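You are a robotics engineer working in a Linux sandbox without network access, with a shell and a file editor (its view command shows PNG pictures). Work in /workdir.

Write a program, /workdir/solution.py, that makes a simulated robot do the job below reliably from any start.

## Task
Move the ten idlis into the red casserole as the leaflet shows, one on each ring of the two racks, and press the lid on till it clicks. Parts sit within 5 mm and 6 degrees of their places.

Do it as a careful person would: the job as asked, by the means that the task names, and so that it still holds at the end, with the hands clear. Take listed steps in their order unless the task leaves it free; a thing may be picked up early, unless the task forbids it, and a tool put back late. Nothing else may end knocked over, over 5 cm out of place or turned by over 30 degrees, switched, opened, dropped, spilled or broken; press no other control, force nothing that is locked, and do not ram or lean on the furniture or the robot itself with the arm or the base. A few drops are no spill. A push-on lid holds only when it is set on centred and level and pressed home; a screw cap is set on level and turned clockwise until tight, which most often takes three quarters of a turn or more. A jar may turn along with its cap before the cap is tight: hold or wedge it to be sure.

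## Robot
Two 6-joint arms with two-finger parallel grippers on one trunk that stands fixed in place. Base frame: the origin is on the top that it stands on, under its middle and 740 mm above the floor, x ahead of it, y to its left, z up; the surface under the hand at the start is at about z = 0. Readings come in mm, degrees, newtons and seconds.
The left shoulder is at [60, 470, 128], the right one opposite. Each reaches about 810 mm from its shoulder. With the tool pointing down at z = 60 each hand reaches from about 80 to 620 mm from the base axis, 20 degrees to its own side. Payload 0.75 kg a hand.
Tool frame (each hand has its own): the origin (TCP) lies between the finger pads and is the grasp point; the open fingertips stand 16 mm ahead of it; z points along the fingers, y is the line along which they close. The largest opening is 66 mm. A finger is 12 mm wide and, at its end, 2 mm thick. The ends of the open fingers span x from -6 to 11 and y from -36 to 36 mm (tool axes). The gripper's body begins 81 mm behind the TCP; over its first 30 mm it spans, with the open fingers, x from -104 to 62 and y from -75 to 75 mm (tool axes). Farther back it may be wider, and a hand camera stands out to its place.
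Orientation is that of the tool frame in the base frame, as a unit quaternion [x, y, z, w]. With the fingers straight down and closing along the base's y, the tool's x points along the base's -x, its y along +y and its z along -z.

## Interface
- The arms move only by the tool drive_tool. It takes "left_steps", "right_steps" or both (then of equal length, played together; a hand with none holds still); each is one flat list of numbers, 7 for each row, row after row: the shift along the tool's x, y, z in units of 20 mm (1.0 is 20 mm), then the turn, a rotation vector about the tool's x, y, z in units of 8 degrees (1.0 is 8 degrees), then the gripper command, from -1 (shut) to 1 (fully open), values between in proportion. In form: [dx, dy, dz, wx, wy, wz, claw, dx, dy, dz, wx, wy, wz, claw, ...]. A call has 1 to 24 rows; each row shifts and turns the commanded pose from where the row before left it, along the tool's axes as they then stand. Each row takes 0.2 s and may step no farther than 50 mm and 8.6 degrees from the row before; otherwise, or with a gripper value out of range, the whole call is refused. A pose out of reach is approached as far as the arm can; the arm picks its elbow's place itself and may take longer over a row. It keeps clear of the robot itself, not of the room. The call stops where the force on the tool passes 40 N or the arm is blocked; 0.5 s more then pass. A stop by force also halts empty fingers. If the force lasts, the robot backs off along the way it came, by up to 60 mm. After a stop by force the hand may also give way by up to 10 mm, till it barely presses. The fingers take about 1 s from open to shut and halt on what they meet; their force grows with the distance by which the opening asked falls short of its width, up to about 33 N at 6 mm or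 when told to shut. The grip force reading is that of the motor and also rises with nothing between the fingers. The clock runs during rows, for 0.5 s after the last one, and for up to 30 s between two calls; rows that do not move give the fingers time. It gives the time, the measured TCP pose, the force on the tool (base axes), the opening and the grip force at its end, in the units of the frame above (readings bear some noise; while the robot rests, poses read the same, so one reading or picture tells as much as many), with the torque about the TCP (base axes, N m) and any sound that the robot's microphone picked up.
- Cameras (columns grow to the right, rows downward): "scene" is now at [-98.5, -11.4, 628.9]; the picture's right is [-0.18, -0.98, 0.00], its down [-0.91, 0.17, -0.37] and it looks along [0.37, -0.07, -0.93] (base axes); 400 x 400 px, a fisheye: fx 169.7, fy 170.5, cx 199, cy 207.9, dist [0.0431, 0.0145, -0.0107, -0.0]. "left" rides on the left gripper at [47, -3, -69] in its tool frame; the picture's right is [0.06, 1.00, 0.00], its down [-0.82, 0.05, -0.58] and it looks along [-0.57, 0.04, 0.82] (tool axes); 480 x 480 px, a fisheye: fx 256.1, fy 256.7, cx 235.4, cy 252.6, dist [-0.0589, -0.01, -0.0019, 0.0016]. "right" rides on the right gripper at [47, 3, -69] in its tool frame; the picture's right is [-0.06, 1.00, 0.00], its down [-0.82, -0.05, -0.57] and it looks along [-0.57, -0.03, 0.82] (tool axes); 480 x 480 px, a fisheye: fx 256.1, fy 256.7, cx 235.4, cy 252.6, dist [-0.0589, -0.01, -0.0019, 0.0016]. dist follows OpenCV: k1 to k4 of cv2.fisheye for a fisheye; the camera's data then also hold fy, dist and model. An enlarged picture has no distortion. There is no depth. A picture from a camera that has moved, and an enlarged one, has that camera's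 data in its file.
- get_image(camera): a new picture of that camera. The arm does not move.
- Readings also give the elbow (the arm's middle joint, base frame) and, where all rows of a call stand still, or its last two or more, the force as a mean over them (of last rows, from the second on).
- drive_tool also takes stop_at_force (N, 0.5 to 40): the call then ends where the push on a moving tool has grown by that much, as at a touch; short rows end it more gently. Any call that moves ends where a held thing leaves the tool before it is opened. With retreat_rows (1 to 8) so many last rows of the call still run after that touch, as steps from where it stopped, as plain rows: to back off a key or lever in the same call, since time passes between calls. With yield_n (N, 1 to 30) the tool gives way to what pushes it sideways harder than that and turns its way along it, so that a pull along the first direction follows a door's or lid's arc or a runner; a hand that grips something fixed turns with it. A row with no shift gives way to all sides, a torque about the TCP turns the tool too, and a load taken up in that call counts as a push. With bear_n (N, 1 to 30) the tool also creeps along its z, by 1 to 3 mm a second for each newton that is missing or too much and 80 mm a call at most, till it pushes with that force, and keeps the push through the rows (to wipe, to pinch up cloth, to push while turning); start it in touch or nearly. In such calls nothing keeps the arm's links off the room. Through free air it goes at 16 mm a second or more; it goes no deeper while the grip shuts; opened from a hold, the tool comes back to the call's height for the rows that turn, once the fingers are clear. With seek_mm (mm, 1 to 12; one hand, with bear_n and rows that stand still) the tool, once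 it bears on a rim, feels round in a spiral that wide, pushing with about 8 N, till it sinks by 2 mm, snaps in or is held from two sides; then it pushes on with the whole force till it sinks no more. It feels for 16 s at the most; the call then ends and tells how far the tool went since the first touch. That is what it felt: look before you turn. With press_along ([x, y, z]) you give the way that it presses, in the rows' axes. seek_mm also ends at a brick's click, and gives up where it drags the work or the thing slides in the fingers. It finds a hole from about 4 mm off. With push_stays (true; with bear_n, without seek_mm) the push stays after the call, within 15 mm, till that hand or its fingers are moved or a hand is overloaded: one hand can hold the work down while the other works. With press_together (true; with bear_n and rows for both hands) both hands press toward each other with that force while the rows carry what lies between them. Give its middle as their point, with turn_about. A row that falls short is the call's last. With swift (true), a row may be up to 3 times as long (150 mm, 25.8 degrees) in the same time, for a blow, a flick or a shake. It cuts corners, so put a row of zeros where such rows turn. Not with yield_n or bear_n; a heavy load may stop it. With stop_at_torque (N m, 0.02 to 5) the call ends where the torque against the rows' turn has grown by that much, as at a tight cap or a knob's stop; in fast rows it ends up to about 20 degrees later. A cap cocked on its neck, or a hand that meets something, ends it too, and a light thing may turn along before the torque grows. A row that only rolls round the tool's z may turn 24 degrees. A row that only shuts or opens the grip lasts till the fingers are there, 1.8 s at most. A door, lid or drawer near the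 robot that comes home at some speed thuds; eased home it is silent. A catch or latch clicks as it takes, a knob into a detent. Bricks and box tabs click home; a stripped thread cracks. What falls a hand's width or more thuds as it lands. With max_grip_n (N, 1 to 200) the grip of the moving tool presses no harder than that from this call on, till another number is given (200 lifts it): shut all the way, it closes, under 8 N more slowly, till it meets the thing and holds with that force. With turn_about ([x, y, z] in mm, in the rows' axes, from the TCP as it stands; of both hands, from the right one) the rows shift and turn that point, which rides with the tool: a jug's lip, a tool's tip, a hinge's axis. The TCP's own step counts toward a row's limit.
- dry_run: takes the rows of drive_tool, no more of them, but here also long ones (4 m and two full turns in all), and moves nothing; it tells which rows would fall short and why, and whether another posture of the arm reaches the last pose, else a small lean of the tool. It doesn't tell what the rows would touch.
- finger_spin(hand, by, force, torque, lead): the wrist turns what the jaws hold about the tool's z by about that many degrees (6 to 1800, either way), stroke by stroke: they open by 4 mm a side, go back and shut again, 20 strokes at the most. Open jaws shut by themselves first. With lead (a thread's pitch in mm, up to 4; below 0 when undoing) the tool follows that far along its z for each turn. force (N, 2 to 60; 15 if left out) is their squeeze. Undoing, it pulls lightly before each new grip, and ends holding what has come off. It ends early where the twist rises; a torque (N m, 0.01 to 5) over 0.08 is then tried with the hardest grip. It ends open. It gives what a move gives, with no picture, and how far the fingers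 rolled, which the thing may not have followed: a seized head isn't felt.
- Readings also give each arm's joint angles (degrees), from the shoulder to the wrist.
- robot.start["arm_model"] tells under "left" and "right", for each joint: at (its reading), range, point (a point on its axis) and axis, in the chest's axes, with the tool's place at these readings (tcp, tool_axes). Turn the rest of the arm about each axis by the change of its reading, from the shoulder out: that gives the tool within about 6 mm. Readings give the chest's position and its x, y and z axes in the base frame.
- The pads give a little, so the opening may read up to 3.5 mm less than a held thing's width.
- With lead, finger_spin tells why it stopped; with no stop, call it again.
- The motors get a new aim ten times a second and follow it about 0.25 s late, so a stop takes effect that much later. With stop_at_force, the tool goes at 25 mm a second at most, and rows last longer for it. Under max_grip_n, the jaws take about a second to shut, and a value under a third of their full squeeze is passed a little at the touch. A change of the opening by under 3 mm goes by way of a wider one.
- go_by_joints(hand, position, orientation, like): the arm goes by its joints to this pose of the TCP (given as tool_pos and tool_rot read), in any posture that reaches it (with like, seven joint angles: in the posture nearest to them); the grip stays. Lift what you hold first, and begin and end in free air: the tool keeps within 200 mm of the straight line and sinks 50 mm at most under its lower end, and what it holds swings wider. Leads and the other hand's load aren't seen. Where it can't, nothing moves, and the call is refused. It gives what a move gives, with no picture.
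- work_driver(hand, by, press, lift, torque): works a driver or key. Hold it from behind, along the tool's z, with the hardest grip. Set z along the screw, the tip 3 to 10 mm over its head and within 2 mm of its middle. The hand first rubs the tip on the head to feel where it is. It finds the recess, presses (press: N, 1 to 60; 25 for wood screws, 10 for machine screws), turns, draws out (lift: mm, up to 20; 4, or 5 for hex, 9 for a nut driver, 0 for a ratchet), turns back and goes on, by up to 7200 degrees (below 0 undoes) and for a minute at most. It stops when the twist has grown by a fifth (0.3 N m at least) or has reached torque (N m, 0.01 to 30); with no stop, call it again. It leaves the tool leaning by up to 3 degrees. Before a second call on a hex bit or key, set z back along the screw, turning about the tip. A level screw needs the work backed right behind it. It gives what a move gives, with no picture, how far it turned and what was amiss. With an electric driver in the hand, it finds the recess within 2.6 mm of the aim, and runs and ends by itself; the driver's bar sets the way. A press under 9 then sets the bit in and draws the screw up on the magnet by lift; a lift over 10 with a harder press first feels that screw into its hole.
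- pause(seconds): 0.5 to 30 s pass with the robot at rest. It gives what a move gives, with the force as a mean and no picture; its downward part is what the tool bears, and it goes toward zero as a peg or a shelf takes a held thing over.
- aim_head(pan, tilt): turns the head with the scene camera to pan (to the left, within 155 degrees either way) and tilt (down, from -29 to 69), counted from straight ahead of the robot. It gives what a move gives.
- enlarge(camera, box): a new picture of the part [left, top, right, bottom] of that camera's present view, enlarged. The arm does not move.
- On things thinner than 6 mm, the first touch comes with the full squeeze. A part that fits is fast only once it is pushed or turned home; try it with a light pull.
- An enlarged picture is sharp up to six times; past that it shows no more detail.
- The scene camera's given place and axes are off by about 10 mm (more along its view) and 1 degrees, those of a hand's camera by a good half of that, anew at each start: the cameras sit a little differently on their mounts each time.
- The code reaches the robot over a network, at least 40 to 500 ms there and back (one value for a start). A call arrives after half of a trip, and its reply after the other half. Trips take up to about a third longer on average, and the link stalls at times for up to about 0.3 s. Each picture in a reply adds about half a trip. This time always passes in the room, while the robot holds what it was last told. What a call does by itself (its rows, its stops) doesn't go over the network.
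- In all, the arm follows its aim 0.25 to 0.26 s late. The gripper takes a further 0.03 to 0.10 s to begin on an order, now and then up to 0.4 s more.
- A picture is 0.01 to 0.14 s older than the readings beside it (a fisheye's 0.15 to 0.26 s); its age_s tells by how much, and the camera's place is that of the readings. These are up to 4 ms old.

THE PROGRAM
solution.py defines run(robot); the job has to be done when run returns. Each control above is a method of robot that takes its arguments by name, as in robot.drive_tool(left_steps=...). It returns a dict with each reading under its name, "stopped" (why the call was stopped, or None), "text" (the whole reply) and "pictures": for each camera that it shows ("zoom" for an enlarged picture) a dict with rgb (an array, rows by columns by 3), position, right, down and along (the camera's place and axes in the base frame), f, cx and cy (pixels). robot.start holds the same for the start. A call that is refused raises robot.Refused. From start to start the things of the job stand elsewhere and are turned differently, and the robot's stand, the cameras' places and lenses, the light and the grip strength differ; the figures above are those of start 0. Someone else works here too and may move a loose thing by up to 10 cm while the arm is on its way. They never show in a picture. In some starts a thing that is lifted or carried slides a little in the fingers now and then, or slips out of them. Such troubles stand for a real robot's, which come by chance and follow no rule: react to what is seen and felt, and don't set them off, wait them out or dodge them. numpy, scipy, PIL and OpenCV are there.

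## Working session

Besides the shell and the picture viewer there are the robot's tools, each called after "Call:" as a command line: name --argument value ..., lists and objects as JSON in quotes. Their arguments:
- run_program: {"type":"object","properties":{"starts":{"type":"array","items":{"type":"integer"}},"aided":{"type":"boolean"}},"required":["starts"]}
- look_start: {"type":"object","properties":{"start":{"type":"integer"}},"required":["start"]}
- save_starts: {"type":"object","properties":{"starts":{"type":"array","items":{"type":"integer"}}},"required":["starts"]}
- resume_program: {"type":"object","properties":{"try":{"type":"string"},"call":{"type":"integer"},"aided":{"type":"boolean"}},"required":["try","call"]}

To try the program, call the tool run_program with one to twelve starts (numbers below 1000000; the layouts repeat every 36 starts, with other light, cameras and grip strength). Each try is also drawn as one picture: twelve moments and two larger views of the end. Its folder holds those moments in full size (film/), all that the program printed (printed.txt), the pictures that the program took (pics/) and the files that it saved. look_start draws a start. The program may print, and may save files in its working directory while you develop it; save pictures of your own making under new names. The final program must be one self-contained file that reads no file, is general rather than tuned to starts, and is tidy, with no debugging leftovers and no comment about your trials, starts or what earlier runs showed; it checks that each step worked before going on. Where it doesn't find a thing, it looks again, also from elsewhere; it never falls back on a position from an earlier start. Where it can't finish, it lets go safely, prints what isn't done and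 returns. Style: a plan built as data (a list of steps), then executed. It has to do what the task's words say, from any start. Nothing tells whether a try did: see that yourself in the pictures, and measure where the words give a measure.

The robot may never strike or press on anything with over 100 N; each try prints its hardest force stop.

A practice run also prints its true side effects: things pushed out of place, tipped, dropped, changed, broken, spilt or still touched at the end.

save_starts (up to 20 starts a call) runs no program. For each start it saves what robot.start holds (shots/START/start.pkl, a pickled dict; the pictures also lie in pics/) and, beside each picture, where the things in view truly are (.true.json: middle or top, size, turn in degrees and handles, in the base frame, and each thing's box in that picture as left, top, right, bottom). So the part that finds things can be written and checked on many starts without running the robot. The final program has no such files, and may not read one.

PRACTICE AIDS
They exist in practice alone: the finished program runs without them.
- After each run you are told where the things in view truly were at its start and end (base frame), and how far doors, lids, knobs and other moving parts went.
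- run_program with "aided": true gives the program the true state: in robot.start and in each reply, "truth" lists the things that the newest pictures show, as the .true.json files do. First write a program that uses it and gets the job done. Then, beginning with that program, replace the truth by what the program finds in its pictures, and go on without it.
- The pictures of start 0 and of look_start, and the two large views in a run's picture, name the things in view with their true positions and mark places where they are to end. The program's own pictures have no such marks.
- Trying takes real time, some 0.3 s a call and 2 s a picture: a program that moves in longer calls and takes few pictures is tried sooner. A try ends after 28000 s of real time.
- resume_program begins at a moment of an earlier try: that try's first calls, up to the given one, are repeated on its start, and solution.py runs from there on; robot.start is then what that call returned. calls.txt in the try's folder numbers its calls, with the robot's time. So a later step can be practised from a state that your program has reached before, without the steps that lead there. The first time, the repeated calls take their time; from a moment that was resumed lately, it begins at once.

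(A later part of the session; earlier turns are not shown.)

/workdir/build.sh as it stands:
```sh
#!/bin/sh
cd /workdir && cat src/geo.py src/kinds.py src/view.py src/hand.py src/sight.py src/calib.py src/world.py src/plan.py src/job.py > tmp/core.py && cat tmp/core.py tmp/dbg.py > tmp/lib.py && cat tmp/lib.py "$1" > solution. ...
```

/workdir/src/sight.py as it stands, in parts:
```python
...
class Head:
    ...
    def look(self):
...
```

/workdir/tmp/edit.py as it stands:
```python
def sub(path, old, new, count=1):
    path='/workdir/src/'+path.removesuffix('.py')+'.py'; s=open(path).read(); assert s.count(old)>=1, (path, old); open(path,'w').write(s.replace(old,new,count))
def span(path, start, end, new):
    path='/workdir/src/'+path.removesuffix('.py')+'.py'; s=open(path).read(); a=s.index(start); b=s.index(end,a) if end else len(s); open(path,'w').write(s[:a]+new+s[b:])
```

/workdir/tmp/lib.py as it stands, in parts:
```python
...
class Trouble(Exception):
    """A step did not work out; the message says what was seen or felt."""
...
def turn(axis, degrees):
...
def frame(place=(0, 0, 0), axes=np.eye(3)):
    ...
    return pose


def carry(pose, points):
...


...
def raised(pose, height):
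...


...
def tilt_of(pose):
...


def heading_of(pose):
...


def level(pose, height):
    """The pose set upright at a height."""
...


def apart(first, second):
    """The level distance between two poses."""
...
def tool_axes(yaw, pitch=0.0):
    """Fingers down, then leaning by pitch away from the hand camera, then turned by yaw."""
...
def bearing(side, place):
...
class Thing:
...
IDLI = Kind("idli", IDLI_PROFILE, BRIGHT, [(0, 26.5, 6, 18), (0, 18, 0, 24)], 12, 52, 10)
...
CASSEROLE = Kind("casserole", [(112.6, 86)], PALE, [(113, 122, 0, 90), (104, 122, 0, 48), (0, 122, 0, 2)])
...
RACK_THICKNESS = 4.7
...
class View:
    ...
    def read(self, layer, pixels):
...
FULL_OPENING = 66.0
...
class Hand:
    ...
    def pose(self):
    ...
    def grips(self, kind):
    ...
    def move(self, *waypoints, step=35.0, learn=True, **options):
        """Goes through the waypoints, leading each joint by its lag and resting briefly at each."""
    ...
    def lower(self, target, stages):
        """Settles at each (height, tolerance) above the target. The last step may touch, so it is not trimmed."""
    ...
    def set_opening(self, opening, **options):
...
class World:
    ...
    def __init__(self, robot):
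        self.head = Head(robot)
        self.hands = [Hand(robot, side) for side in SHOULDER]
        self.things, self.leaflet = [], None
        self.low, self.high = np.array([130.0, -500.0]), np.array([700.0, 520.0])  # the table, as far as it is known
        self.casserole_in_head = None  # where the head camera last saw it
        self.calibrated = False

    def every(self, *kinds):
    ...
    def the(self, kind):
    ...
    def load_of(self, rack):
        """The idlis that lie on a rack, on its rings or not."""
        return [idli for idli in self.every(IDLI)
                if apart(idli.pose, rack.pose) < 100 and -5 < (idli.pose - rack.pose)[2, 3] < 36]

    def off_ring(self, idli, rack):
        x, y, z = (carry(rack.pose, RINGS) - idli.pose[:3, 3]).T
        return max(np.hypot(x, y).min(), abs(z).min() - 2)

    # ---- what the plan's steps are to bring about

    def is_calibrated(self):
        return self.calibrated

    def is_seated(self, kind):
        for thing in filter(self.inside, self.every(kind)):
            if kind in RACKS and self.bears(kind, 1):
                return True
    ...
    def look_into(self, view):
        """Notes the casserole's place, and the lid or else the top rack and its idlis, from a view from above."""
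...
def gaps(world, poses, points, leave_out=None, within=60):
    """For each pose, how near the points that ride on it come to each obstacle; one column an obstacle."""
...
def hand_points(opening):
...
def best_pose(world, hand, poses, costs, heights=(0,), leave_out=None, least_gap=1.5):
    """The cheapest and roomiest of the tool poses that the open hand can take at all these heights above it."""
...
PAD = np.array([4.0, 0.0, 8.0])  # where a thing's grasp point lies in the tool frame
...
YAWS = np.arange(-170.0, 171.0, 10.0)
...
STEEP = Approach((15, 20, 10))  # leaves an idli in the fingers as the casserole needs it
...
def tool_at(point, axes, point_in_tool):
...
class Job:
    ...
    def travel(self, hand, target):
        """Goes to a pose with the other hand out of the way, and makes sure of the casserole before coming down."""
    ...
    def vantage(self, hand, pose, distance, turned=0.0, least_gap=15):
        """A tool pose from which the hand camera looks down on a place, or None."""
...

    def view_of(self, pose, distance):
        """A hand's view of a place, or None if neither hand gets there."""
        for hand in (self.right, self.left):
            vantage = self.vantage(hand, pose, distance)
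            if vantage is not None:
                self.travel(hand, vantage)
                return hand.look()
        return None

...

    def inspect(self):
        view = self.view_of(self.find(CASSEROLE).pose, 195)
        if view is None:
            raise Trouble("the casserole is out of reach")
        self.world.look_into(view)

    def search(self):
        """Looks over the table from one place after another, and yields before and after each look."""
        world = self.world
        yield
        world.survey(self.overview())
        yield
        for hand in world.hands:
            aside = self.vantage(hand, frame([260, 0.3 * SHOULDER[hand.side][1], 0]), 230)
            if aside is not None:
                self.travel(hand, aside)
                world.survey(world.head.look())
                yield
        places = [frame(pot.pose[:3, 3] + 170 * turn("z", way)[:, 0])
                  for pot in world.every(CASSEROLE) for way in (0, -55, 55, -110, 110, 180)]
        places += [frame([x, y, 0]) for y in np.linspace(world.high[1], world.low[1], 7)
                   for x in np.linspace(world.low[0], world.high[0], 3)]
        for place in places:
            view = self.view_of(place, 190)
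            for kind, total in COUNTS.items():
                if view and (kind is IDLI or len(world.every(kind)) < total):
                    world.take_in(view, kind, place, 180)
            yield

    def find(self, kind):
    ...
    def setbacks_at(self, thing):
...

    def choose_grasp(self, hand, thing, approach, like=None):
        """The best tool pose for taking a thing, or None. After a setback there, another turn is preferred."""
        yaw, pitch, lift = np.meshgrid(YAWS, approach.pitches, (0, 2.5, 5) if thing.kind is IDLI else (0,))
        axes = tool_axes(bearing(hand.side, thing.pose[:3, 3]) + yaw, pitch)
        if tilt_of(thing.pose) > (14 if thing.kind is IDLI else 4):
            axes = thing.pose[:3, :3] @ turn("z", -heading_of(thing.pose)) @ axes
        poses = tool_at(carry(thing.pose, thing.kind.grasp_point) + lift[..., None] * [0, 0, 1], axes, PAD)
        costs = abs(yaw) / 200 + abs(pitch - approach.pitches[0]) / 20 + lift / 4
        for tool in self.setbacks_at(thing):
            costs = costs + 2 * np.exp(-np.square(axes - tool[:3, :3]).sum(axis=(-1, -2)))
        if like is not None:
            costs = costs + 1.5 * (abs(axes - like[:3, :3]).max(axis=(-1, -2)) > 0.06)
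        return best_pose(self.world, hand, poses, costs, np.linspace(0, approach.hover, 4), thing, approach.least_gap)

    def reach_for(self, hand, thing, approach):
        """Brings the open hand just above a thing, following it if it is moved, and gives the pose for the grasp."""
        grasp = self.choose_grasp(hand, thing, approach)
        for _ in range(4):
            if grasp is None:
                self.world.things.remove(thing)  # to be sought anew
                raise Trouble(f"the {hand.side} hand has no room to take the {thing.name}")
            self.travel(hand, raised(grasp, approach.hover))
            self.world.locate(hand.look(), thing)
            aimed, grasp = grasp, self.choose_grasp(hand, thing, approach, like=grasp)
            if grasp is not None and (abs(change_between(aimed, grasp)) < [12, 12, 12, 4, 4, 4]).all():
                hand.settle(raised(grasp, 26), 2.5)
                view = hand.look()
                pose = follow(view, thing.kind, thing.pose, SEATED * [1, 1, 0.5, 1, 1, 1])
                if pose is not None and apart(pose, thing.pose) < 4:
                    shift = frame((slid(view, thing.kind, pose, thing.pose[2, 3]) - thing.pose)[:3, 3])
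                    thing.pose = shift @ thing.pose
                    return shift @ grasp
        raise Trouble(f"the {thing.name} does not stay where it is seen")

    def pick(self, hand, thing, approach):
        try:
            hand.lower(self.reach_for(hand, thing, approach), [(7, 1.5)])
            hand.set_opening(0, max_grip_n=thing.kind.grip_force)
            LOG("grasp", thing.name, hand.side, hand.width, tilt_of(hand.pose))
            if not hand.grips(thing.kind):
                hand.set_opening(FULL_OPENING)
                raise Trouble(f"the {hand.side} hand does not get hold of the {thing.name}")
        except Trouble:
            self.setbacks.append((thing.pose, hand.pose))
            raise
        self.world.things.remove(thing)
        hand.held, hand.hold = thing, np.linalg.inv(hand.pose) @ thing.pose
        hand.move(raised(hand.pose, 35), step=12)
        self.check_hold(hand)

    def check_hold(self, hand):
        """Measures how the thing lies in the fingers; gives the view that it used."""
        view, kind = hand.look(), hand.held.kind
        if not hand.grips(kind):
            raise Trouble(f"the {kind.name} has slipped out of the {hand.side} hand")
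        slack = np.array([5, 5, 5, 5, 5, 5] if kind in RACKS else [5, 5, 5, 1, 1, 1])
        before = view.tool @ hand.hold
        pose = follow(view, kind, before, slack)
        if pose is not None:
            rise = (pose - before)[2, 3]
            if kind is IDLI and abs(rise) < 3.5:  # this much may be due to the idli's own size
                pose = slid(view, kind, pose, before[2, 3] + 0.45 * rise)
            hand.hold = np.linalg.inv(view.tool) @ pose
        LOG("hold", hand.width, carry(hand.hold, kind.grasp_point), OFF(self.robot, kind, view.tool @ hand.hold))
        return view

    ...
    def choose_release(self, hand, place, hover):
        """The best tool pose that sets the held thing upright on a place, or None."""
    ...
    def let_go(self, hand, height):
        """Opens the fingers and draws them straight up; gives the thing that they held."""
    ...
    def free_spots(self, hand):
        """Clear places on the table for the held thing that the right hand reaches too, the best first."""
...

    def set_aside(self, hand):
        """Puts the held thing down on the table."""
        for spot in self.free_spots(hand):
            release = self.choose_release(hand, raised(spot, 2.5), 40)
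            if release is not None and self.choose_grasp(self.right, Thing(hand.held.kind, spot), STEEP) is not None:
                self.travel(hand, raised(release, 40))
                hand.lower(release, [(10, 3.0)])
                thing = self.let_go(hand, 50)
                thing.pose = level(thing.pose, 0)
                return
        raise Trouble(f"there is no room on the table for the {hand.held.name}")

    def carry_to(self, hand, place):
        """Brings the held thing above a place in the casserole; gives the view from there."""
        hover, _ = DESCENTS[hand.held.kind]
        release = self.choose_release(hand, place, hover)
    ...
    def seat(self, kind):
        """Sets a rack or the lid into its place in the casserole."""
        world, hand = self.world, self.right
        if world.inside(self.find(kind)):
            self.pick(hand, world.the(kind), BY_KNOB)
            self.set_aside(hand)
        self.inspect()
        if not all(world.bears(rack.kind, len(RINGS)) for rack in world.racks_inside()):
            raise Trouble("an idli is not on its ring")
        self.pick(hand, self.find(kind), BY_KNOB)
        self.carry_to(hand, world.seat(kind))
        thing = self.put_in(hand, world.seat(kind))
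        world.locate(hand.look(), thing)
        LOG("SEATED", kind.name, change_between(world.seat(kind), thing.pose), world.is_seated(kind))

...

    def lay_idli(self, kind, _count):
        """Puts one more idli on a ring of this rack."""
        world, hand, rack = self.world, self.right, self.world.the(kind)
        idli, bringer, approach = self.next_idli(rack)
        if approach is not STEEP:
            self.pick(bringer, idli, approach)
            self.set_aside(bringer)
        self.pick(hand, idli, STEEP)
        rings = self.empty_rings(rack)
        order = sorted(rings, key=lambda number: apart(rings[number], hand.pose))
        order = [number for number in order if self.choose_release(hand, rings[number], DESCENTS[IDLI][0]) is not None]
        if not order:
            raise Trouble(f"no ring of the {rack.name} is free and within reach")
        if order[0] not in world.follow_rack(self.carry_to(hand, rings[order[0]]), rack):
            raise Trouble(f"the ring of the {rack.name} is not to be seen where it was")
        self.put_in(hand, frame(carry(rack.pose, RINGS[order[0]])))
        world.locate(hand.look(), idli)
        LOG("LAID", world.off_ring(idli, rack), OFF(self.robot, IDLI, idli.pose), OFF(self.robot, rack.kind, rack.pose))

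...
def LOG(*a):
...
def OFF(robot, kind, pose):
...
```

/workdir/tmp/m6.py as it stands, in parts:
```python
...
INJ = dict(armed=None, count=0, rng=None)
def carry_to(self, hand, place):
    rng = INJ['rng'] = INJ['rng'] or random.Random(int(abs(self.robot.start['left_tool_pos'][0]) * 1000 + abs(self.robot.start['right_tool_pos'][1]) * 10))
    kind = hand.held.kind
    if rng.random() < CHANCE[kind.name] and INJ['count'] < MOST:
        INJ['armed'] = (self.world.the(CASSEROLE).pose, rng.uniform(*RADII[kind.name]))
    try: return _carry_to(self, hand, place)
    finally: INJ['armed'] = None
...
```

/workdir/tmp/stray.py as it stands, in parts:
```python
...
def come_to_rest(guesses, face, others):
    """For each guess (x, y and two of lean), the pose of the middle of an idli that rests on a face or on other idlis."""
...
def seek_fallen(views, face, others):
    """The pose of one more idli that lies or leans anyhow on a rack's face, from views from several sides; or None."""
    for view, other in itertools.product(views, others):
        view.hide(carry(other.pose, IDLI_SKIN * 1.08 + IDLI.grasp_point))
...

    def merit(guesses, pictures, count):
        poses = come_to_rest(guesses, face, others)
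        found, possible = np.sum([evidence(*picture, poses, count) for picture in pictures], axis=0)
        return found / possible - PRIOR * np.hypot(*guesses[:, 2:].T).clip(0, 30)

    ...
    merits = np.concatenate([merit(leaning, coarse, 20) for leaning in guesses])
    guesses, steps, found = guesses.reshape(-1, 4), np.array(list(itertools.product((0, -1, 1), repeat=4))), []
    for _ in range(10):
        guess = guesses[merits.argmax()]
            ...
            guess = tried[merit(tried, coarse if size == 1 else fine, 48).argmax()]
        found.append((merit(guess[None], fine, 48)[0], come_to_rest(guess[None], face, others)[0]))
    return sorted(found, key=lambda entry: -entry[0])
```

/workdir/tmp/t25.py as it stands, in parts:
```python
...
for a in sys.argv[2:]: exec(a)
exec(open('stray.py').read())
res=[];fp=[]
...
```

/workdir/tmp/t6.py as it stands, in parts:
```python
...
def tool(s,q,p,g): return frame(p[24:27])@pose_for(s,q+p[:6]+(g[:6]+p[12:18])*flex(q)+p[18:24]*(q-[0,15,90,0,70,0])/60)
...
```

```bash
cd /workdir; cp -r src old/src_024; cd tmp; cat > e3.py <<'EOF'
from edit import *
s=open('stray.py').read()
s=s.replace("found / possible - PRIOR * np.hypot","found / possible - 0.002 * np.hypot")
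s=s.replace('''    guesses, steps, found = guesses.reshape(-1, 4), np.array(list(itertools.product((0, -1, 1), repeat=4))), []
''','''    guesses, steps = guesses.reshape(-1, 4), np.array(list(itertools.product((0, -1, 1), repeat=4)))
    best, highest = None, 0.5
''')
s=s[:s.index("        found.append((merit(")]+'''        if merit(guess[None], fine, 48)[0] > highest:
            best, highest = come_to_rest(guess[None], face, others)[0], merit(guess[None], fine, 48)[0]
    LOG("   fallen", highest, best is not None and (best[:3, 3], tilt_of(best)))
    return best
'''
s=s.replace("The pose of one more idli that lies or leans anyhow on a rack's face, from views from several sides; or None.","The pose of the middle of one more idli that lies or leans on a rack's face, or None.")
open('/workdir/src/fallen.py','w').write('\n\n'+s)

sub('world','''        self.calibrated = False
''','''        self.most_idlis = 0            # that were known at one time
        self.calibrated = False
''')
sub('world','''    # ---- what the plan's steps are''','''    def astray(self, rack):
        return [idli for idli in self.load_of(rack) if self.off_ring(idli, rack) > 10]

    # ---- what the plan's steps are''')

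span('job','    def choose_grasp(','    def reach_for(','''    def reluctance(self, thing, axes):
        """A cost for those turns of the tool at which taking a thing has failed."""
        return sum(2 * np.exp(-np.square(axes - tool[:3, :3]).sum(axis=(-1, -2))) for tool in self.setbacks_at(thing))

    def choose_grasp(self, hand, thing, approach, like=None):
        """The best tool pose for taking a thing, or None."""
        yaw, pitch, lift = np.meshgrid(YAWS, approach.pitches, (0, 2.5, 5) if thing.kind is IDLI else (0,))
        axes = tool_axes(bearing(hand.side, thing.pose[:3, 3]) + yaw, pitch)
        if tilt_of(thing.pose) > (14 if thing.kind is IDLI else 4):
            axes = thing.pose[:3, :3] @ turn("z", -heading_of(thing.pose)) @ axes
        poses = tool_at(carry(thing.pose, thing.kind.grasp_point) + lift[..., None] * [0, 0, 1], axes, PAD)
        costs = abs(yaw) / 200 + abs(pitch - approach.pitches[0]) / 20 + lift / 4 + self.reluctance(thing, axes)
        if like is not None:
            costs = costs + 1.5 * (abs(axes - like[:3, :3]).max(axis=(-1, -2)) > 0.06)
        return best_pose(self.world, hand, poses, costs, np.linspace(0, approach.hover, 4), thing, approach.least_gap)

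''')
span('job','    def pick(','    def check_hold(','''    def close_on(self, hand, thing):
        hand.set_opening(0, max_grip_n=thing.kind.grip_force)
        LOG("grasp", thing.name, hand.side, hand.width, tilt_of(hand.pose))
        if not hand.grips(thing.kind):
            hand.set_opening(FULL_OPENING)
            raise Trouble(f"the {hand.side} hand does not get hold of the {thing.name}")
        hand.held, hand.hold = thing, np.linalg.inv(hand.pose) @ thing.pose

    def pick(self, hand, thing, approach):
        world = self.world
        try:
            hand.lower(self.reach_for(hand, thing, approach), [(7, 1.5)])
            self.close_on(hand, thing)
        except Trouble:
            self.setbacks.append((thing.pose, hand.pose))
            raise
        world.most_idlis = max(world.most_idlis, len(world.every(IDLI)))
        world.things.remove(thing)
        hand.move(raised(hand.pose, 35), step=12)
        self.check_hold(hand)

''')
sub('job','''    def lay_idli(self, kind, _count):
        """Puts one more idli on a ring of this rack."""
        world, hand, rack = self.world, self.right, self.world.the(kind)
''','''    def fish_out(self, rack):
        """Seeks an idli that has fallen into the casserole and lifts it out. Tells whether there was one."""
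        world, hand, views = self.world, self.right, []
        for turned in (0, 115, -115):
            self.travel(hand, self.look_down_on_casserole(turned))
            views.append(hand.look())
        laid = [idli for idli in world.load_of(rack) if idli not in world.astray(rack)]
        middle = seek_fallen(views, raised(rack.pose, RACK_THICKNESS), laid)
        idli = None if middle is None else Thing(IDLI, frame(middle[:3, 3] - [0, 0, IDLI.radius]))
        if idli is None or len(self.setbacks_at(idli)) > 3:
            world.most_idlis = 0
            return False
        for known in world.astray(rack):
            if apart(known.pose, middle) < IDLI.radius:
                world.things.remove(known)
        yaw, pitch, lift = np.meshgrid(YAWS, np.arange(-20.0, 46, 5), (-8, -4, 0, 4))
        axes = tool_axes(bearing(hand.side, middle[:3, 3]) + yaw, pitch)
        costs = 8 * abs(axes[..., 1] @ middle[:3, 2]) + abs(pitch) / 20 + lift / 8 + self.reluctance(idli, axes)
        poses = tool_at(middle[:3, 3] + lift[..., None] * [0, 0, 1], axes, PAD)
        grasp = best_pose(world, hand, poses, costs, np.linspace(0, 100, 5), least_gap=-4)
        self.setbacks.append((idli.pose, hand.pose if grasp is None else grasp))
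        if grasp is None:
            raise Trouble("there is no room to take the idli that has fallen into the casserole")
        LOG("   fish", OFF(self.robot, IDLI, raised(frame(middle[:3, 3]), -12)), tilt_of(grasp), grasp[:3, 1] @ middle[:3, 2], np.sort(gaps(world, grasp[None], hand_points(FULL_OPENING))[0])[:3])
        self.travel(hand, raised(grasp, 100))
        hand.lower(grasp, [(45, 2.0), (10, 2.0)])
        self.close_on(hand, idli)
        hand.move(raised(hand.pose, 100), step=12)
        if not hand.grips(IDLI):
            raise Trouble("the idli has slipped back into the casserole")
        self.set_aside(hand)
        self.inspect()
        return True

    def lay_idli(self, kind, _count):
        """Puts one more idli on a ring of this rack."""
        world, hand, rack = self.world, self.right, self.world.the(kind)
        if (world.astray(rack) or len(world.every(IDLI)) < world.most_idlis) and self.fish_out(rack):
            return
''')
span('job','    def inspect(self):','    def search(','''    def view_into_casserole(self, distance=195, turned=0.0):
        view = self.view_of(self.find(CASSEROLE).pose, distance, turned)
        if view is None:
            raise Trouble("the casserole is out of reach")
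        return view

    def inspect(self):
        self.world.look_into(self.view_into_casserole())

''')
sub('job','''    def view_of(self, pose, distance):''','''    def view_of(self, pose, distance, turned=0.0):''')
sub('job','''            vantage = self.vantage(hand, pose, distance)
''','''            vantage = self.vantage(hand, pose, distance, turned)
''')
sub('job','''        world, hand, views = self.world, self.right, []
        for turned in (0, 115, -115):
            self.travel(hand, self.look_down_on_casserole(turned))
            views.append(hand.look())
''','''        world, hand = self.world, self.right
        views = [self.view_into_casserole(185, turned) for turned in (0, 115, -115)]
''')
span('job','    def set_aside(','    def carry_to(','''    def set_aside(self, hand):
        """Puts the held thing down on the table, if possible where the right hand can take it again."""
        for choosy in (True, False):
            for spot in self.free_spots(hand):
                release = self.choose_release(hand, raised(spot, 2.5), 40)
                if release is None or choosy and self.choose_grasp(self.right, Thing(hand.held.kind, spot), STEEP) is None:
                    continue
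                self.travel(hand, raised(release, 40))
                hand.lower(release, [(10, 3.0)])
                thing = self.let_go(hand, 50)
                thing.pose = level(thing.pose, 0)
                return
        raise Trouble(f"there is no room on the table for the {hand.held.name}")

''')
EOF
python e3.py; cd ..; sed -i 's#src/sight.py src/calib.py#src/sight.py src/fallen.py src/calib.py#' build.sh; ./build.sh tmp/m6.py; python -c "import solution"; tail -25 src/fallen.py
```

```text
    """The pose of the middle of one more idli that lies or leans on a rack's face, or None."""
    for view, other in itertools.product(views, others):
        view.hide(carry(other.pose, IDLI_SKIN * 1.08 + IDLI.grasp_point))
    coarse, fine = ([(view, edges_and_holes(view, blur)) for view in views] for blur in (1.5, 0.8))

    def merit(guesses, pictures, count):
        poses = come_to_rest(guesses, face, others)
        found, possible = np.sum([evidence(*picture, poses, count) for picture in pictures], axis=0)
        return found / possible - 0.002 * np.hypot(*guesses[:, 2:].T).clip(0, 30)

    places = np.array([place for place in itertools.product(np.arange(-98, 99, 3.5), repeat=2) if np.hypot(*place) < 99])
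    guesses = np.array([np.c_[places, np.tile(lean, (len(places), 1))] for lean in LEANS])
    merits = np.concatenate([merit(leaning, coarse, 20) for leaning in guesses])
    guesses, steps = guesses.reshape(-1, 4), np.array(list(itertools.product((0, -1, 1), repeat=4)))
    best, highest = None, 0.5
    for _ in range(10):
        guess = guesses[merits.argmax()]
        merits[np.linalg.norm((guesses - guess) / [9, 9, 60, 60], axis=1) < 1] = -np.inf
        for size in (1, 1, 1, 0.6, 0.6, 0.3, 0.3):
            tried = guess + size * steps * [1.6, 1.6, 12, 12]
            guess = tried[merit(tried, coarse if size == 1 else fine, 48).argmax()]
        if merit(guess[None], fine, 48)[0] > highest:
            best, highest = come_to_rest(guess[None], face, others)[0], merit(guess[None], fine, 48)[0]
    LOG("   fallen", highest, best is not None and (best[:3, 3], tilt_of(best)))
    return best
```

Call:
run_program --starts '[37,39,53,65,66,68,69,70,71,41]' --aided true

```text
start 37: the program ran to its end; ended at 3137 s after 1478 calls; force stops 0; side effects: none; picture: runs/025_start37/film.png
truly, at the start (base frame, mm): red casserole middle [399.0, -145.0, 45.0], turned -86.0 degrees; small rack middle [291.0, -401.0, 16.0], turned -86.0 degrees; small idli middle [376.0, 105.0, 17.0], turned -90.0 degrees; small idli middle [529.0, 384.0, 12.0], turned -98.0 degrees; small idli middle [144.0, 11.0, 12.0], turned -156.0 degrees; small idli middle [161.0, 219.0, 12.0], turned 171.0 degrees; small idli middle [334.0, 47.0, 17.0], turned 178.0 degrees; large rack middle [551.0, -527.0, 16.0], turned -93.0 degrees; small idli middle [647.0, 302.0, 12.0], turned 106.0 degrees; small idli middle [406.0, 383.0, 12.0], turned 86.0 degrees;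 small idli middle [281.0, 310.0, 12.0], turned 122.0 degrees; small idli middle [498.0, 47.0, 12.0], turned 155.0 degrees; small idli middle [699.0, 134.0, 12.0], turned -178.0 degrees; red lid middle [281.0, -677.0, 27.0], turned -103.0 degrees; muslin-lined steamer plate middle [315.0, 105.0, 17.0], turned -90.0 degrees; muslin-lined steamer plate middle [505.0, 235.0, 17.0], turned -90.0 degrees
truly, at the end (base frame, mm): red casserole middle [399.0, -145.0, 45.0], turned -86.0 degrees; small idli middle [162.0, -103.0, 27.0], turned -123.0 degrees; small idli middle [348.0, -179.0, 63.0], turned -99.0 degrees; large rack middle [399.0, -144.0, 62.0], turned -19.0 degrees; small idli middle [420.0, -205.0, 63.0], turned 172.0 degrees; small idli middle [348.0, -104.0, 63.0], turned -9.0 degrees; small idli middle [418.0, -83.0, 63.0], turned 43.0 degrees; red lid middle [281.0, -677.0, 27.0], turned -103.0 degrees; muslin-lined steamer plate middle [505.0, 235.0, 17.0], turned -90.0 degrees; muslin-lined steamer plate middle [315.0, 105.0, 17.0], turned -90.0 degrees
While trying to lay idli 3 of 5 on the small rack: injected slip
While trying to lay idli 3 of 5 on the small rack: injected slip
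While trying to lay idli 3 of 5 on the small rack: injected slip
While trying to lay idli 4 of 5 on the small rack: injected slip
While trying to lay idli 4 of 5 on the small rack: the right arm was held up (stopped in row 4 (right hand): the held thing left the tool; the commanded pose is now the measured one)
While trying to lay idli 4 of 5 on the small rack: the right arm was held up (stopped in row 4 (right hand): the held thing left the tool; the commanded pose is now the measured one)
While trying to lay idli 5 of 5 on the large rack: no idli is to be seen within reach
While trying to lay idli 5 of 5 on the large rack: no idli is to be seen within reach
While trying to lay idli 5 of 5 on the large rack: no idli is to be seen within reach
While trying to lay idli 5 of 5 on the large rack: no idli is to be seen within reach
While trying to lay idli 5 of 5 on the large rack: no idli is to be seen within reach
While trying to lay idli 5 of 5 on the large rack: no idli is to be seen within reach
While trying to lay idli 5 of 5 on the large rack: no idli is to be seen within reach
While trying to lay idli 5 of 5 on the large rack: no idli is to be seen within reach
While trying to lay idli 5 of 5 on the large rack: no idli is to be seen within reach
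While trying to lay idli 5 of 5 on the large rack: no idli is to be seen within reach
Not done: lay idli 5 of 5 on the large rack
Not done: set the lid on
Not done: press the lid till it clicks
t=3137 1478 calls

start 39: the program ran to its end; ended at 1129 s after 654 calls; force stops 0; side effects: none; picture: runs/025_start39/film.png
truly, at the start (base frame, mm): red casserole middle [317.0, -154.0, 45.0], turned -88.0 degrees; small rack middle [249.0, -410.0, 16.0], turned -98.0 degrees; small idli middle [427.0, 22.0, 12.0], turned -179.0 degrees; small idli middle [503.0, -105.0, 12.0], turned -55.0 degrees; small idli middle [110.0, 181.0, 12.0], turned -10.0 degrees; small idli middle [143.0, -72.0, 12.0], turned -91.0 degrees; small idli middle [334.0, 47.0, 17.0], turned 178.0 degrees; large rack middle [562.0, -500.0, 16.0], turned -92.0 degrees; small idli middle [621.0, 145.0, 12.0], turned -130.0 degrees; small idli middle [624.0, 338.0, 12.0], turned 137.0 degrees; small idli middle [281.0, 259.0, 12.0], turned 44.0 degrees; small idli middle [353.0, 379.0, 12.0], turned 43.0 degrees; small idli middle [505.0, 71.0, 12.0], turned 6.0 degrees; red lid middle [316.0, -692.0, 27.0], turned -87.0 degrees; muslin-lined steamer plate middle [315.0, 105.0, 17.0], turned -90.0 degrees; muslin-lined steamer plate middle [505.0, 235.0, 17.0], turned -90.0 degrees
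truly, at the end (base frame, mm): red casserole middle [317.0, -154.0, 45.0], turned -88.0 degrees; large rack middle [316.0, -155.0, 62.0], turned -18.0 degrees; small idli middle [266.0, -190.0, 63.0], turned -67.0 degrees; small idli middle [263.0, -118.0, 63.0], turned -55.0 degrees; red lid middle [317.0, -154.0, 109.0], turned 3.0 degrees; muslin-lined steamer plate middle [505.0, 235.0, 17.0], turned -90.0 degrees; muslin-lined steamer plate middle [315.0, 105.0, 17.0], turned -90.0 degrees
While trying to lay idli 2 of 5 on the small rack: injected slip
While trying to lay idli 3 of 5 on the large rack: injected slip
While trying to lay idli 3 of 5 on the large rack: injected slip
t=1129 654 calls

start 53: the program ran to its end; ended at 810 s after 377 calls; force stops 0; side effects: none; picture: runs/025_start53/film.png
truly, at the start (base frame, mm): red casserole middle [350.0, -50.0, 45.0], turned -90.0 degrees; small rack middle [139.0, -299.0, 16.0], turned -172.0 degrees; small idli middle [186.0, 57.0, 12.0], turned 91.0 degrees; small idli middle [289.0, 395.0, 12.0], turned 83.0 degrees; small idli middle [195.0, 317.0, 12.0], turned -18.0 degrees; small idli middle [144.0, -131.0, 12.0], turned 76.0 degrees; small idli middle [86.0, 106.0, 12.0], turned 4.0 degrees; large rack middle [426.0, -307.0, 16.0], turned -93.0 degrees; small idli middle [394.0, 491.0, 12.0], turned 2.0 degrees; small idli middle [693.0, 445.0, 12.0], turned -91.0 degrees; small idli middle [715.0, 241.0, 12.0], turned 21.0 degrees; small idli middle [468.0, 156.0, 12.0], turned 21.0 degrees; small idli middle [524.0, 277.0, 17.0], turned 153.0 degrees; red lid middle [433.0, -606.0, 27.0], turned 149.0 degrees; muslin-lined steamer plate middle [315.0, 205.0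, 17.0], turned -90.0 degrees; muslin-lined steamer plate middle [505.0, 335.0, 17.0], turned -90.0 degrees
truly, at the end (base frame, mm): red casserole middle [350.0, -50.0, 45.0], turned -90.0 degrees; small rack middle [350.0, -50.0, 26.0], turned -161.0 degrees; small idli middle [186.0, 57.0, 12.0], turned 91.0 degrees; small idli middle [289.0, 395.0, 12.0], turned 83.0 degrees; small idli middle [195.0, 317.0, 12.0], turned -18.0 degrees; small idli middle [314.0, -72.0, 27.0], turned -8.0 degrees; small idli middle [86.0, 106.0, 12.0], turned 4.0 degrees; large rack middle [426.0, -307.0, 16.0], turned -93.0 degrees; small idli middle [394.0, 491.0, 12.0], turned 2.0 degrees; small idli middle [693.0, 445.0, 12.0], turned -91.0 degrees; small idli middle [715.0, 241.0, 12.0], turned 21.0 degrees; small idli middle [468.0, 156.0, 12.0], turned 21.0 degrees; small idli middle [524.0, 277.0, 17.0], turned 153.0 degrees; red lid middle [433.0, -606.0, 27.0], turned 149.0 degrees; muslin-lined steamer plate middle [505.0, 335.0, 17.0], turned -90.0 degrees; muslin-lined steamer plate middle [315.0, 205.0, 17.0], turned -90.0 degrees
While trying to lay idli 1 of 5 on the small rack: injected slip
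While trying to lay idli 1 of 5 on the small rack: injected slip
While trying to lay idli 1 of 5 on the small rack: injected slip
While trying to lay idli 1 of 5 on the small rack: the right hand does not get hold of the idli
While trying to lay idli 1 of 5 on the small rack: the right hand does not get hold of the idli
While trying to lay idli 1 of 5 on the small rack: the right hand does not get hold of the idli
While trying to lay idli 1 of 5 on the small rack: the right hand does not get hold of the idli
While trying to lay idli 1 of 5 on the small rack: the idli is not to be seen at its place on the rack
While trying to lay idli 1 of 5 on the small rack: injected slip
Not done: lay idli 1 of 5 on the small rack
Not done: lay idli 2 of 5 on the small rack
Not done: lay idli 3 of 5 on the small rack
Not done: lay idli 4 of 5 on the small rack
Not done: lay idli 5 of 5 on the small rack
Not done: set the large rack on the casserole's ledge
Not done: lay idli 1 of 5 on the large rack
Not done: lay idli 2 of 5 on the large rack
Not done: lay idli 3 of 5 on the large rack
Not done: lay idli 4 of 5 on the large rack
Not done: lay idli 5 of 5 on the large rack
Not done: set the lid on
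Not done: press the lid till it clicks
t=810 377 calls

start 65: the program ran to its end; ended at 1865 s after 960 calls; force stops 0; side effects: none; picture: runs/025_start65/film.png
truly, at the start (base frame, mm): red casserole middle [374.0, -150.0, 45.0], turned -92.0 degrees; small rack middle [281.0, -418.0, 16.0], turned -86.0 degrees; small idli middle [375.0, 105.0, 17.0], turned -90.0 degrees; small idli middle [117.0, -116.0, 12.0], turned 39.0 degrees; small idli middle [354.0, 247.0, 12.0], turned -95.0 degrees; small idli middle [444.0, 26.0, 12.0], turned 14.0 degrees; small idli middle [138.0, 116.0, 12.0], turned 96.0 degrees; large rack middle [609.0, -539.0, 16.0], turned 15.0 degrees; small idli middle [643.0, 130.0, 12.0], turned -54.0 degrees; small idli middle [394.0, 350.0, 12.0], turned 29.0 degrees; small idli middle [703.0, 234.0, 12.0], turned 73.0 degrees; small idli middle [483.0, 108.0, 12.0], turned 104.0 degrees; small idli middle [556.0, 398.0, 12.0], turned 7.0 degrees; red lid middle [287.0, -724.0, 27.0], turned -105.0 degrees; muslin-lined steamer plate middle [505.0, 235.0, 17.0], turned -90.0 degrees; muslin-lined steamer plate middle [315.0, 105.0, 17.0], turned -90.0 degrees
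truly, at the end (base frame, mm): red casserole middle [374.0, -150.0, 45.0], turned -92.0 degrees; large rack middle [375.0, -148.0, 62.0], turned 53.0 degrees; small idli middle [325.0, -183.0, 63.0], turned -13.0 degrees; small idli middle [325.0, -109.0, 63.0], turned -62.0 degrees; small idli middle [438.0, -148.0, 63.0], turned -130.0 degrees; red lid middle [374.0, -149.0, 110.0], turned -14.0 degrees; muslin-lined steamer plate middle [505.0, 235.0, 17.0], turned -90.0 degrees; muslin-lined steamer plate middle [315.0, 105.0, 17.0], turned -90.0 degrees
While trying to lay idli 1 of 5 on the small rack: injected slip
While trying to lay idli 4 of 5 on the small rack: injected slip
While trying to lay idli 4 of 5 on the small rack: the right hand does not get hold of the idli
While trying to lay idli 4 of 5 on the small rack: injected slip
While trying to lay idli 4 of 5 on the small rack: the right hand does not get hold of the idli
While trying to lay idli 4 of 5 on the small rack: injected slip
While trying to lay idli 3 of 5 on the small rack: the right arm was held up (stopped in row 4 (right hand): the held thing left the tool; the commanded pose is now the measured one)
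While trying to lay idli 3 of 5 on the small rack: the right hand does not come to rest at its place
While trying to lay idli 4 of 5 on the small rack: the ring of the small rack is not to be seen where it was
t=1865 960 calls

start 66: the program ran to its end; ended at 1284 s after 749 calls; force stops 0; side effects: none; picture: runs/025_start66/film.png
truly, at the start (base frame, mm): red casserole middle [376.0, -151.0, 45.0], turned -89.0 degrees; small rack middle [236.0, -437.0, 16.0], turned -172.0 degrees; small idli middle [199.0, -118.0, 12.0], turned 119.0 degrees; small idli middle [98.0, 176.0, 12.0], turned 6.0 degrees; small idli middle [70.0, -92.0, 12.0], turned 173.0 degrees; small idli middle [284.0, 285.0, 12.0], turned -106.0 degrees; small idli middle [104.0, 3.0, 12.0], turned -58.0 degrees; large rack middle [580.0, -551.0, 16.0], turned -4.0 degrees; small idli middle [565.0, 98.0, 12.0], turned 167.0 degrees; small idli middle [408.0, 400.0, 12.0], turned -92.0 degrees; small idli middle [707.0, 258.0, 12.0], turned 55.0 degrees; small idli middle [364.0, 312.0, 12.0], turned -92.0 degrees; small idli middle [458.0, 37.0, 12.0], turned -165.0 degrees; red lid middle [264.0, -745.0, 27.0], turned -79.0 degrees; muslin-lined steamer plate middle [315.0, 105.0, 17.0], turned -90.0 degrees; muslin-lined steamer plate middle [505.0, 235.0, 17.0], turned -90.0 degrees
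truly, at the end (base frame, mm): red casserole middle [376.0, -151.0, 45.0], turned -89.0 degrees; large rack middle [376.0, -151.0, 62.0], turned 54.0 degrees; small idli middle [326.0, -117.0, 63.0], turned -174.0 degrees; small idli middle [326.0, -188.0, 63.0], turned 169.0 degrees; small idli middle [441.0, -152.0, 63.0], turned -106.0 degrees; red lid middle [376.0, -151.0, 109.0], turned 17.0 degrees; muslin-lined steamer plate middle [505.0, 235.0, 17.0], turned -90.0 degrees; muslin-lined steamer plate middle [315.0, 105.0, 17.0], turned -90.0 degrees
While trying to lay idli 1 of 5 on the small rack: the right hand has no room to take the idli
While trying to lay idli 2 of 5 on the small rack: injected slip
While trying to lay idli 3 of 5 on the small rack: injected slip
While trying to lay idli 4 of 5 on the large rack: injected slip
While trying to lay idli 5 of 5 on the large rack: the right hand has no room to take the idli
While trying to lay idli 5 of 5 on the large rack: the right hand has no room to take the idli
While trying to lay idli 5 of 5 on the large rack: injected slip
t=1284 749 calls

start 68: the program ran to its end; ended at 2937 s after 1442 calls; force stops 0; side effects: none; picture: runs/025_start68/film.png
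truly, at the start (base frame, mm): red casserole middle [375.0, -139.0, 45.0], turned -90.0 degrees; small rack middle [340.0, -435.0, 16.0], turned -88.0 degrees; small idli middle [674.0, 144.0, 12.0], turned 152.0 degrees; small idli middle [133.0, -75.0, 12.0], turned 164.0 degrees; small idli middle [300.0, 254.0, 12.0], turned -104.0 degrees; small idli middle [170.0, 12.0, 12.0], turned -84.0 degrees; small idli middle [334.0, 47.0, 17.0], turned 178.0 degrees; large rack middle [603.0, -602.0, 16.0], turned -22.0 degrees; small idli middle [652.0, 295.0, 12.0], turned -145.0 degrees; small idli middle [533.0, 369.0, 12.0], turned -81.0 degrees; small idli middle [369.0, 352.0, 12.0], turned 142.0 degrees; small idli middle [456.0, 199.0, 17.0], turned 86.0 degrees; small idli middle [490.0, 68.0, 12.0], turned -12.0 degrees; red lid middle [233.0, -687.0, 27.0], turned -84.0 degrees; muslin-lined steamer plate middle [315.0, 105.0, 17.0], turned -90.0 degrees; leaflet middle [644.0, -149.0, 133.0], turned -89.0 degrees
truly, at the end (base frame, mm): red casserole middle [375.0, -139.0, 45.0], turned -90.0 degrees; small idli middle [265.0, -102.0, 102.0], turned -75.0 degrees; small idli middle [395.0, -198.0, 63.0], turned 93.0 degrees; large rack middle [374.0, -138.0, 62.0], turned 55.0 degrees; small idli middle [393.0, -77.0, 63.0], turned 43.0 degrees; small idli middle [323.0, -176.0, 63.0], turned -5.0 degrees; small idli middle [323.0, -101.0, 63.0], turned 63.0 degrees; red lid middle [233.0, -687.0, 27.0], turned -84.0 degrees; muslin-lined steamer plate middle [505.0, 235.0, 17.0], turned -90.0 degrees; muslin-lined steamer plate middle [315.0, 105.0, 17.0], turned -90.0 degrees
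While trying to set the small rack on the casserole's floor: the right arm was held up (stopped in row 8 (right hand): the held thing left the tool; the commanded pose is now the measured one)
While trying to lay idli 1 of 5 on the small rack: injected slip
While trying to lay idli 1 of 5 on the large rack: injected slip
While trying to lay idli 1 of 5 on the large rack: injected slip
While trying to lay idli 2 of 5 on the large rack: injected slip
While trying to lay idli 5 of 5 on the large rack: no idli is to be seen within reach
While trying to lay idli 5 of 5 on the large rack: no idli is to be seen within reach
While trying to lay idli 5 of 5 on the large rack: no idli is to be seen within reach
While trying to lay idli 5 of 5 on the large rack: no idli is to be seen within reach
While trying to lay idli 5 of 5 on the large rack: no idli is to be seen within reach
While trying to lay idli 5 of 5 on the large rack: no idli is to be seen within reach
While trying to lay idli 5 of 5 on the large rack: no idli is to be seen within reach
While trying to lay idli 5 of 5 on the large rack: no idli is to be seen within reach
While trying to lay idli 5 of 5 on the large rack: no idli is to be seen within reach
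While trying to lay idli 5 of 5 on the large rack: no idli is to be seen within reach
Not done: lay idli 5 of 5 on the large rack
Not done: set the lid on
Not done: press the lid till it clicks
t=2936 1442 calls

start 69: the program ran to its end; ended at 2923 s after 1518 calls; force stops 0; side effects: none; picture: runs/025_start69/film.png
truly, at the start (base frame, mm): red casserole middle [350.0, -150.0, 45.0], turned -90.0 degrees; small rack middle [288.0, -389.0, 16.0], turned -1.0 degrees; small idli middle [683.0, 129.0, 12.0], turned -54.0 degrees; small idli middle [153.0, -10.0, 12.0], turned 160.0 degrees; small idli middle [175.0, 206.0, 12.0], turned -99.0 degrees; small idli middle [316.0, 311.0, 12.0], turned 1.0 degrees; small idli middle [469.0, 23.0, 12.0], turned 22.0 degrees; large rack middle [556.0, -537.0, 16.0], turned -76.0 degrees; small idli middle [566.0, 235.0, 17.0], turned -115.0 degrees; small idli middle [494.0, 384.0, 12.0], turned -89.0 degrees; small idli middle [557.0, 105.0, 12.0], turned 172.0 degrees; small idli middle [456.0, 199.0, 17.0], turned 86.0 degrees; small idli middle [717.0, 248.0, 12.0], turned -39.0 degrees; red lid middle [279.0, -668.0, 27.0], turned -92.0 degrees; muslin-lined steamer plate middle [315.0, 105.0, 17.0], turned -90.0 degrees; muslin-lined steamer plate middle [505.0, 235.0, 17.0], turned -90.0 degrees
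truly, at the end (base frame, mm): red casserole middle [350.0, -150.0, 45.0], turned -90.0 degrees; small idli middle [300.0, -186.0, 63.0], turned 35.0 degrees; small idli middle [369.0, -209.0, 63.0], turned -153.0 degrees; large rack middle [350.0, -150.0, 62.0], turned -18.0 degrees; small idli middle [298.0, -112.0, 63.0], turned 92.0 degrees; small idli middle [371.0, -89.0, 63.0], turned 69.0 degrees; red lid middle [279.0, -668.0, 27.0], turned -92.0 degrees; muslin-lined steamer plate middle [505.0, 235.0, 17.0], turned -90.0 degrees; muslin-lined steamer plate middle [315.0, 105.0, 17.0], turned -90.0 degrees
While trying to lay idli 1 of 5 on the small rack: injected slip
While trying to lay idli 1 of 5 on the small rack: the idli is not where it was
While trying to lay idli 4 of 5 on the small rack: injected slip
While trying to lay idli 4 of 5 on the small rack: the right hand does not get hold of the idli
While trying to lay idli 4 of 5 on the small rack: injected slip
While trying to lay idli 4 of 5 on the small rack: injected slip
While trying to lay idli 5 of 5 on the large rack: no idli is to be seen within reach
While trying to lay idli 5 of 5 on the large rack: no idli is to be seen within reach
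While trying to lay idli 5 of 5 on the large rack: no idli is to be seen within reach
While trying to lay idli 5 of 5 on the large rack: no idli is to be seen within reach
While trying to lay idli 5 of 5 on the large rack: no idli is to be seen within reach
While trying to lay idli 5 of 5 on the large rack: no idli is to be seen within reach
While trying to lay idli 5 of 5 on the large rack: no idli is to be seen within reach
While trying to lay idli 5 of 5 on the large rack: no idli is to be seen within reach
While trying to lay idli 5 of 5 on the large rack: no idli is to be seen within reach
While trying to lay idli 5 of 5 on the large rack: no idli is to be seen within reach
Not done: lay idli 5 of 5 on the large rack
Not done: set the lid on
Not done: press the lid till it clicks
t=2923 1518 calls

start 70: the program ran to its end; ended at 1074 s after 599 calls; force stops 0; side effects: none; picture: runs/025_start70/film.png
truly, at the start (base frame, mm): red casserole middle [350.0, -150.0, 45.0], turned -90.0 degrees; small rack middle [321.0, -415.0, 16.0], turned -91.0 degrees; small idli middle [141.0, -93.0, 12.0], turned -171.0 degrees; small idli middle [475.0, 33.0, 12.0], turned 2.0 degrees; small idli middle [132.0, 214.0, 12.0], turned 40.0 degrees; small idli middle [157.0, -16.0, 12.0], turned 167.0 degrees; small idli middle [278.0, 305.0, 12.0], turned 30.0 degrees; large rack middle [601.0, -562.0, 16.0], turned -156.0 degrees; small idli middle [717.0, 249.0, 12.0], turned 154.0 degrees; small idli middle [541.0, 383.0, 12.0], turned 7.0 degrees; small idli middle [664.0, 149.0, 12.0], turned 91.0 degrees; small idli middle [456.0, 199.0, 17.0], turned 86.0 degrees; small idli middle [524.0, 177.0, 17.0], turned 153.0 degrees; red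 lid middle [189.0, -682.0, 27.0], turned -175.0 degrees; muslin-lined steamer plate middle [315.0, 105.0, 17.0], turned -90.0 degrees; muslin-lined steamer plate middle [505.0, 235.0, 17.0], turned -90.0 degrees
truly, at the end (base frame, mm): red casserole middle [350.0, -150.0, 45.0], turned -90.0 degrees; large rack middle [350.0, -150.0, 62.0], turned -89.0 degrees; small idli middle [412.0, -149.0, 63.0], turned 45.0 degrees; small idli middle [299.0, -188.0, 63.0], turned -63.0 degrees; small idli middle [298.0, -112.0, 63.0], turned -10.0 degrees; red lid middle [350.0, -150.0, 109.0], turned -67.0 degrees; muslin-lined steamer plate middle [505.0, 235.0, 17.0], turned -90.0 degrees; muslin-lined steamer plate middle [315.0, 105.0, 17.0], turned -90.0 degrees
While trying to lay idli 1 of 5 on the small rack: injected slip
While trying to lay idli 1 of 5 on the small rack: injected slip
While trying to lay idli 3 of 5 on the small rack: injected slip
While trying to lay idli 3 of 5 on the small rack: injected slip
While trying to lay idli 5 of 5 on the large rack: the idli is not where it was
t=1074 599 calls

start 71: the program ran to its end; ended at 1236 s after 642 calls; force stops 0; side effects: none; picture: runs/025_start71/film.png
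truly, at the start (base frame, mm): red casserole middle [357.0, -100.0, 45.0], turned -90.0 degrees; small rack middle [330.0, -342.0, 16.0], turned -90.0 degrees; small idli middle [278.0, 298.0, 12.0], turned 7.0 degrees; small idli middle [334.0, 212.0, 17.0], turned -23.0 degrees; small idli middle [177.0, -10.0, 12.0], turned -37.0 degrees; small idli middle [106.0, 122.0, 12.0], turned -134.0 degrees; small idli middle [411.0, 82.0, 14.0], turned 14.0 degrees; large rack middle [592.0, -556.0, 16.0], turned 16.0 degrees; small idli middle [475.0, 447.0, 12.0], turned 155.0 degrees; small idli middle [688.0, 209.0, 12.0], turned 0.0 degrees; small idli middle [456.0, 320.0, 17.0], turned 19.0 degrees; small idli middle [649.0, 405.0, 12.0], turned 41.0 degrees; small idli middle [524.0, 227.0, 17.0], turned 153.0 degrees; red lid middle [246.0, -594.0, 27.0], turned -92.0 degrees; muslin-lined steamer plate middle [315.0, 155.0, 17.0], turned -90.0 degrees; muslin-lined steamer plate middle [505.0, 285.0, 17.0], turned -90.0 degrees
truly, at the end (base frame, mm): red casserole middle [350.0, -109.0, 45.0], turned -90.0 degrees; large rack middle [351.0, -110.0, 62.0], turned 55.0 degrees; small idli middle [300.0, -148.0, 63.0], turned -61.0 degrees; small idli middle [415.0, -109.0, 63.0], turned 118.0 degrees; small idli middle [300.0, -73.0, 63.0], turned 84.0 degrees; red lid middle [350.0, -109.0, 109.0], turned -7.0 degrees; muslin-lined steamer plate middle [505.0, 282.0, 17.0], turned -89.0 degrees; muslin-lined steamer plate middle [314.0, 155.0, 17.0], turned -90.0 degrees
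While trying to lay idli 2 of 5 on the large rack: injected slip
While trying to lay idli 2 of 5 on the large rack: injected slip
While trying to lay idli 2 of 5 on the large rack: injected slip
While trying to lay idli 2 of 5 on the large rack: injected slip
t=1236 642 calls

start 41: the program ran to its end; ended at 1221 s after 690 calls; force stops 0; side effects: none; picture: runs/025_start41/film.png
truly, at the start (base frame, mm): red casserole middle [365.0, -154.0, 45.0], turned -92.0 degrees; small rack middle [335.0, -406.0, 16.0], turned -89.0 degrees; small idli middle [291.0, 265.0, 12.0], turned -42.0 degrees; small idli middle [334.0, 162.0, 17.0], turned -23.0 degrees; small idli middle [266.0, 141.0, 17.0], turned 44.0 degrees; small idli middle [134.0, 68.0, 12.0], turned 59.0 degrees; small idli middle [334.0, 47.0, 17.0], turned 178.0 degrees; large rack middle [593.0, -534.0, 16.0], turned 74.0 degrees; small idli middle [463.0, 20.0, 12.0], turned -172.0 degrees; small idli middle [660.0, 145.0, 12.0], turned -158.0 degrees; small idli middle [375.0, 361.0, 12.0], turned -178.0 degrees; small idli middle [697.0, 240.0, 12.0], turned 33.0 degrees; small idli middle [501.0, 107.0, 12.0], turned 83.0 degrees; red lid middle [261.0, -676.0, 27.0], turned -76.0 degrees; muslin-lined steamer plate middle [315.0, 105.0, 17.0], turned -90.0 degrees; muslin-lined steamer plate middle [505.0, 235.0, 17.0], turned -90.0 degrees
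truly, at the end (base frame, mm): red casserole middle [366.0, -155.0, 45.0], turned -92.0 degrees; large rack middle [366.0, -156.0, 62.0], turned 126.0 degrees; small idli middle [316.0, -195.0, 63.0], turned -179.0 degrees; small idli middle [386.0, -217.0, 63.0], turned 140.0 degrees; small idli middle [314.0, -120.0, 63.0], turned 65.0 degrees; red lid middle [366.0, -154.0, 110.0], turned 14.0 degrees; muslin-lined steamer plate middle [505.0, 235.0, 17.0], turned -90.0 degrees; muslin-lined steamer plate middle [315.0, 105.0, 17.0], turned -90.0 degrees
While trying to lay idli 1 of 5 on the small rack: injected slip
While trying to lay idli 2 of 5 on the small rack: injected slip
While trying to lay idli 3 of 5 on the small rack: injected slip
While trying to lay idli 3 of 5 on the small rack: injected slip
While trying to lay idli 5 of 5 on the small rack: the right hand has no room to take the idli
While trying to lay idli 5 of 5 on the large rack: the right hand has no room to take the idli
t=1221 690 calls
```

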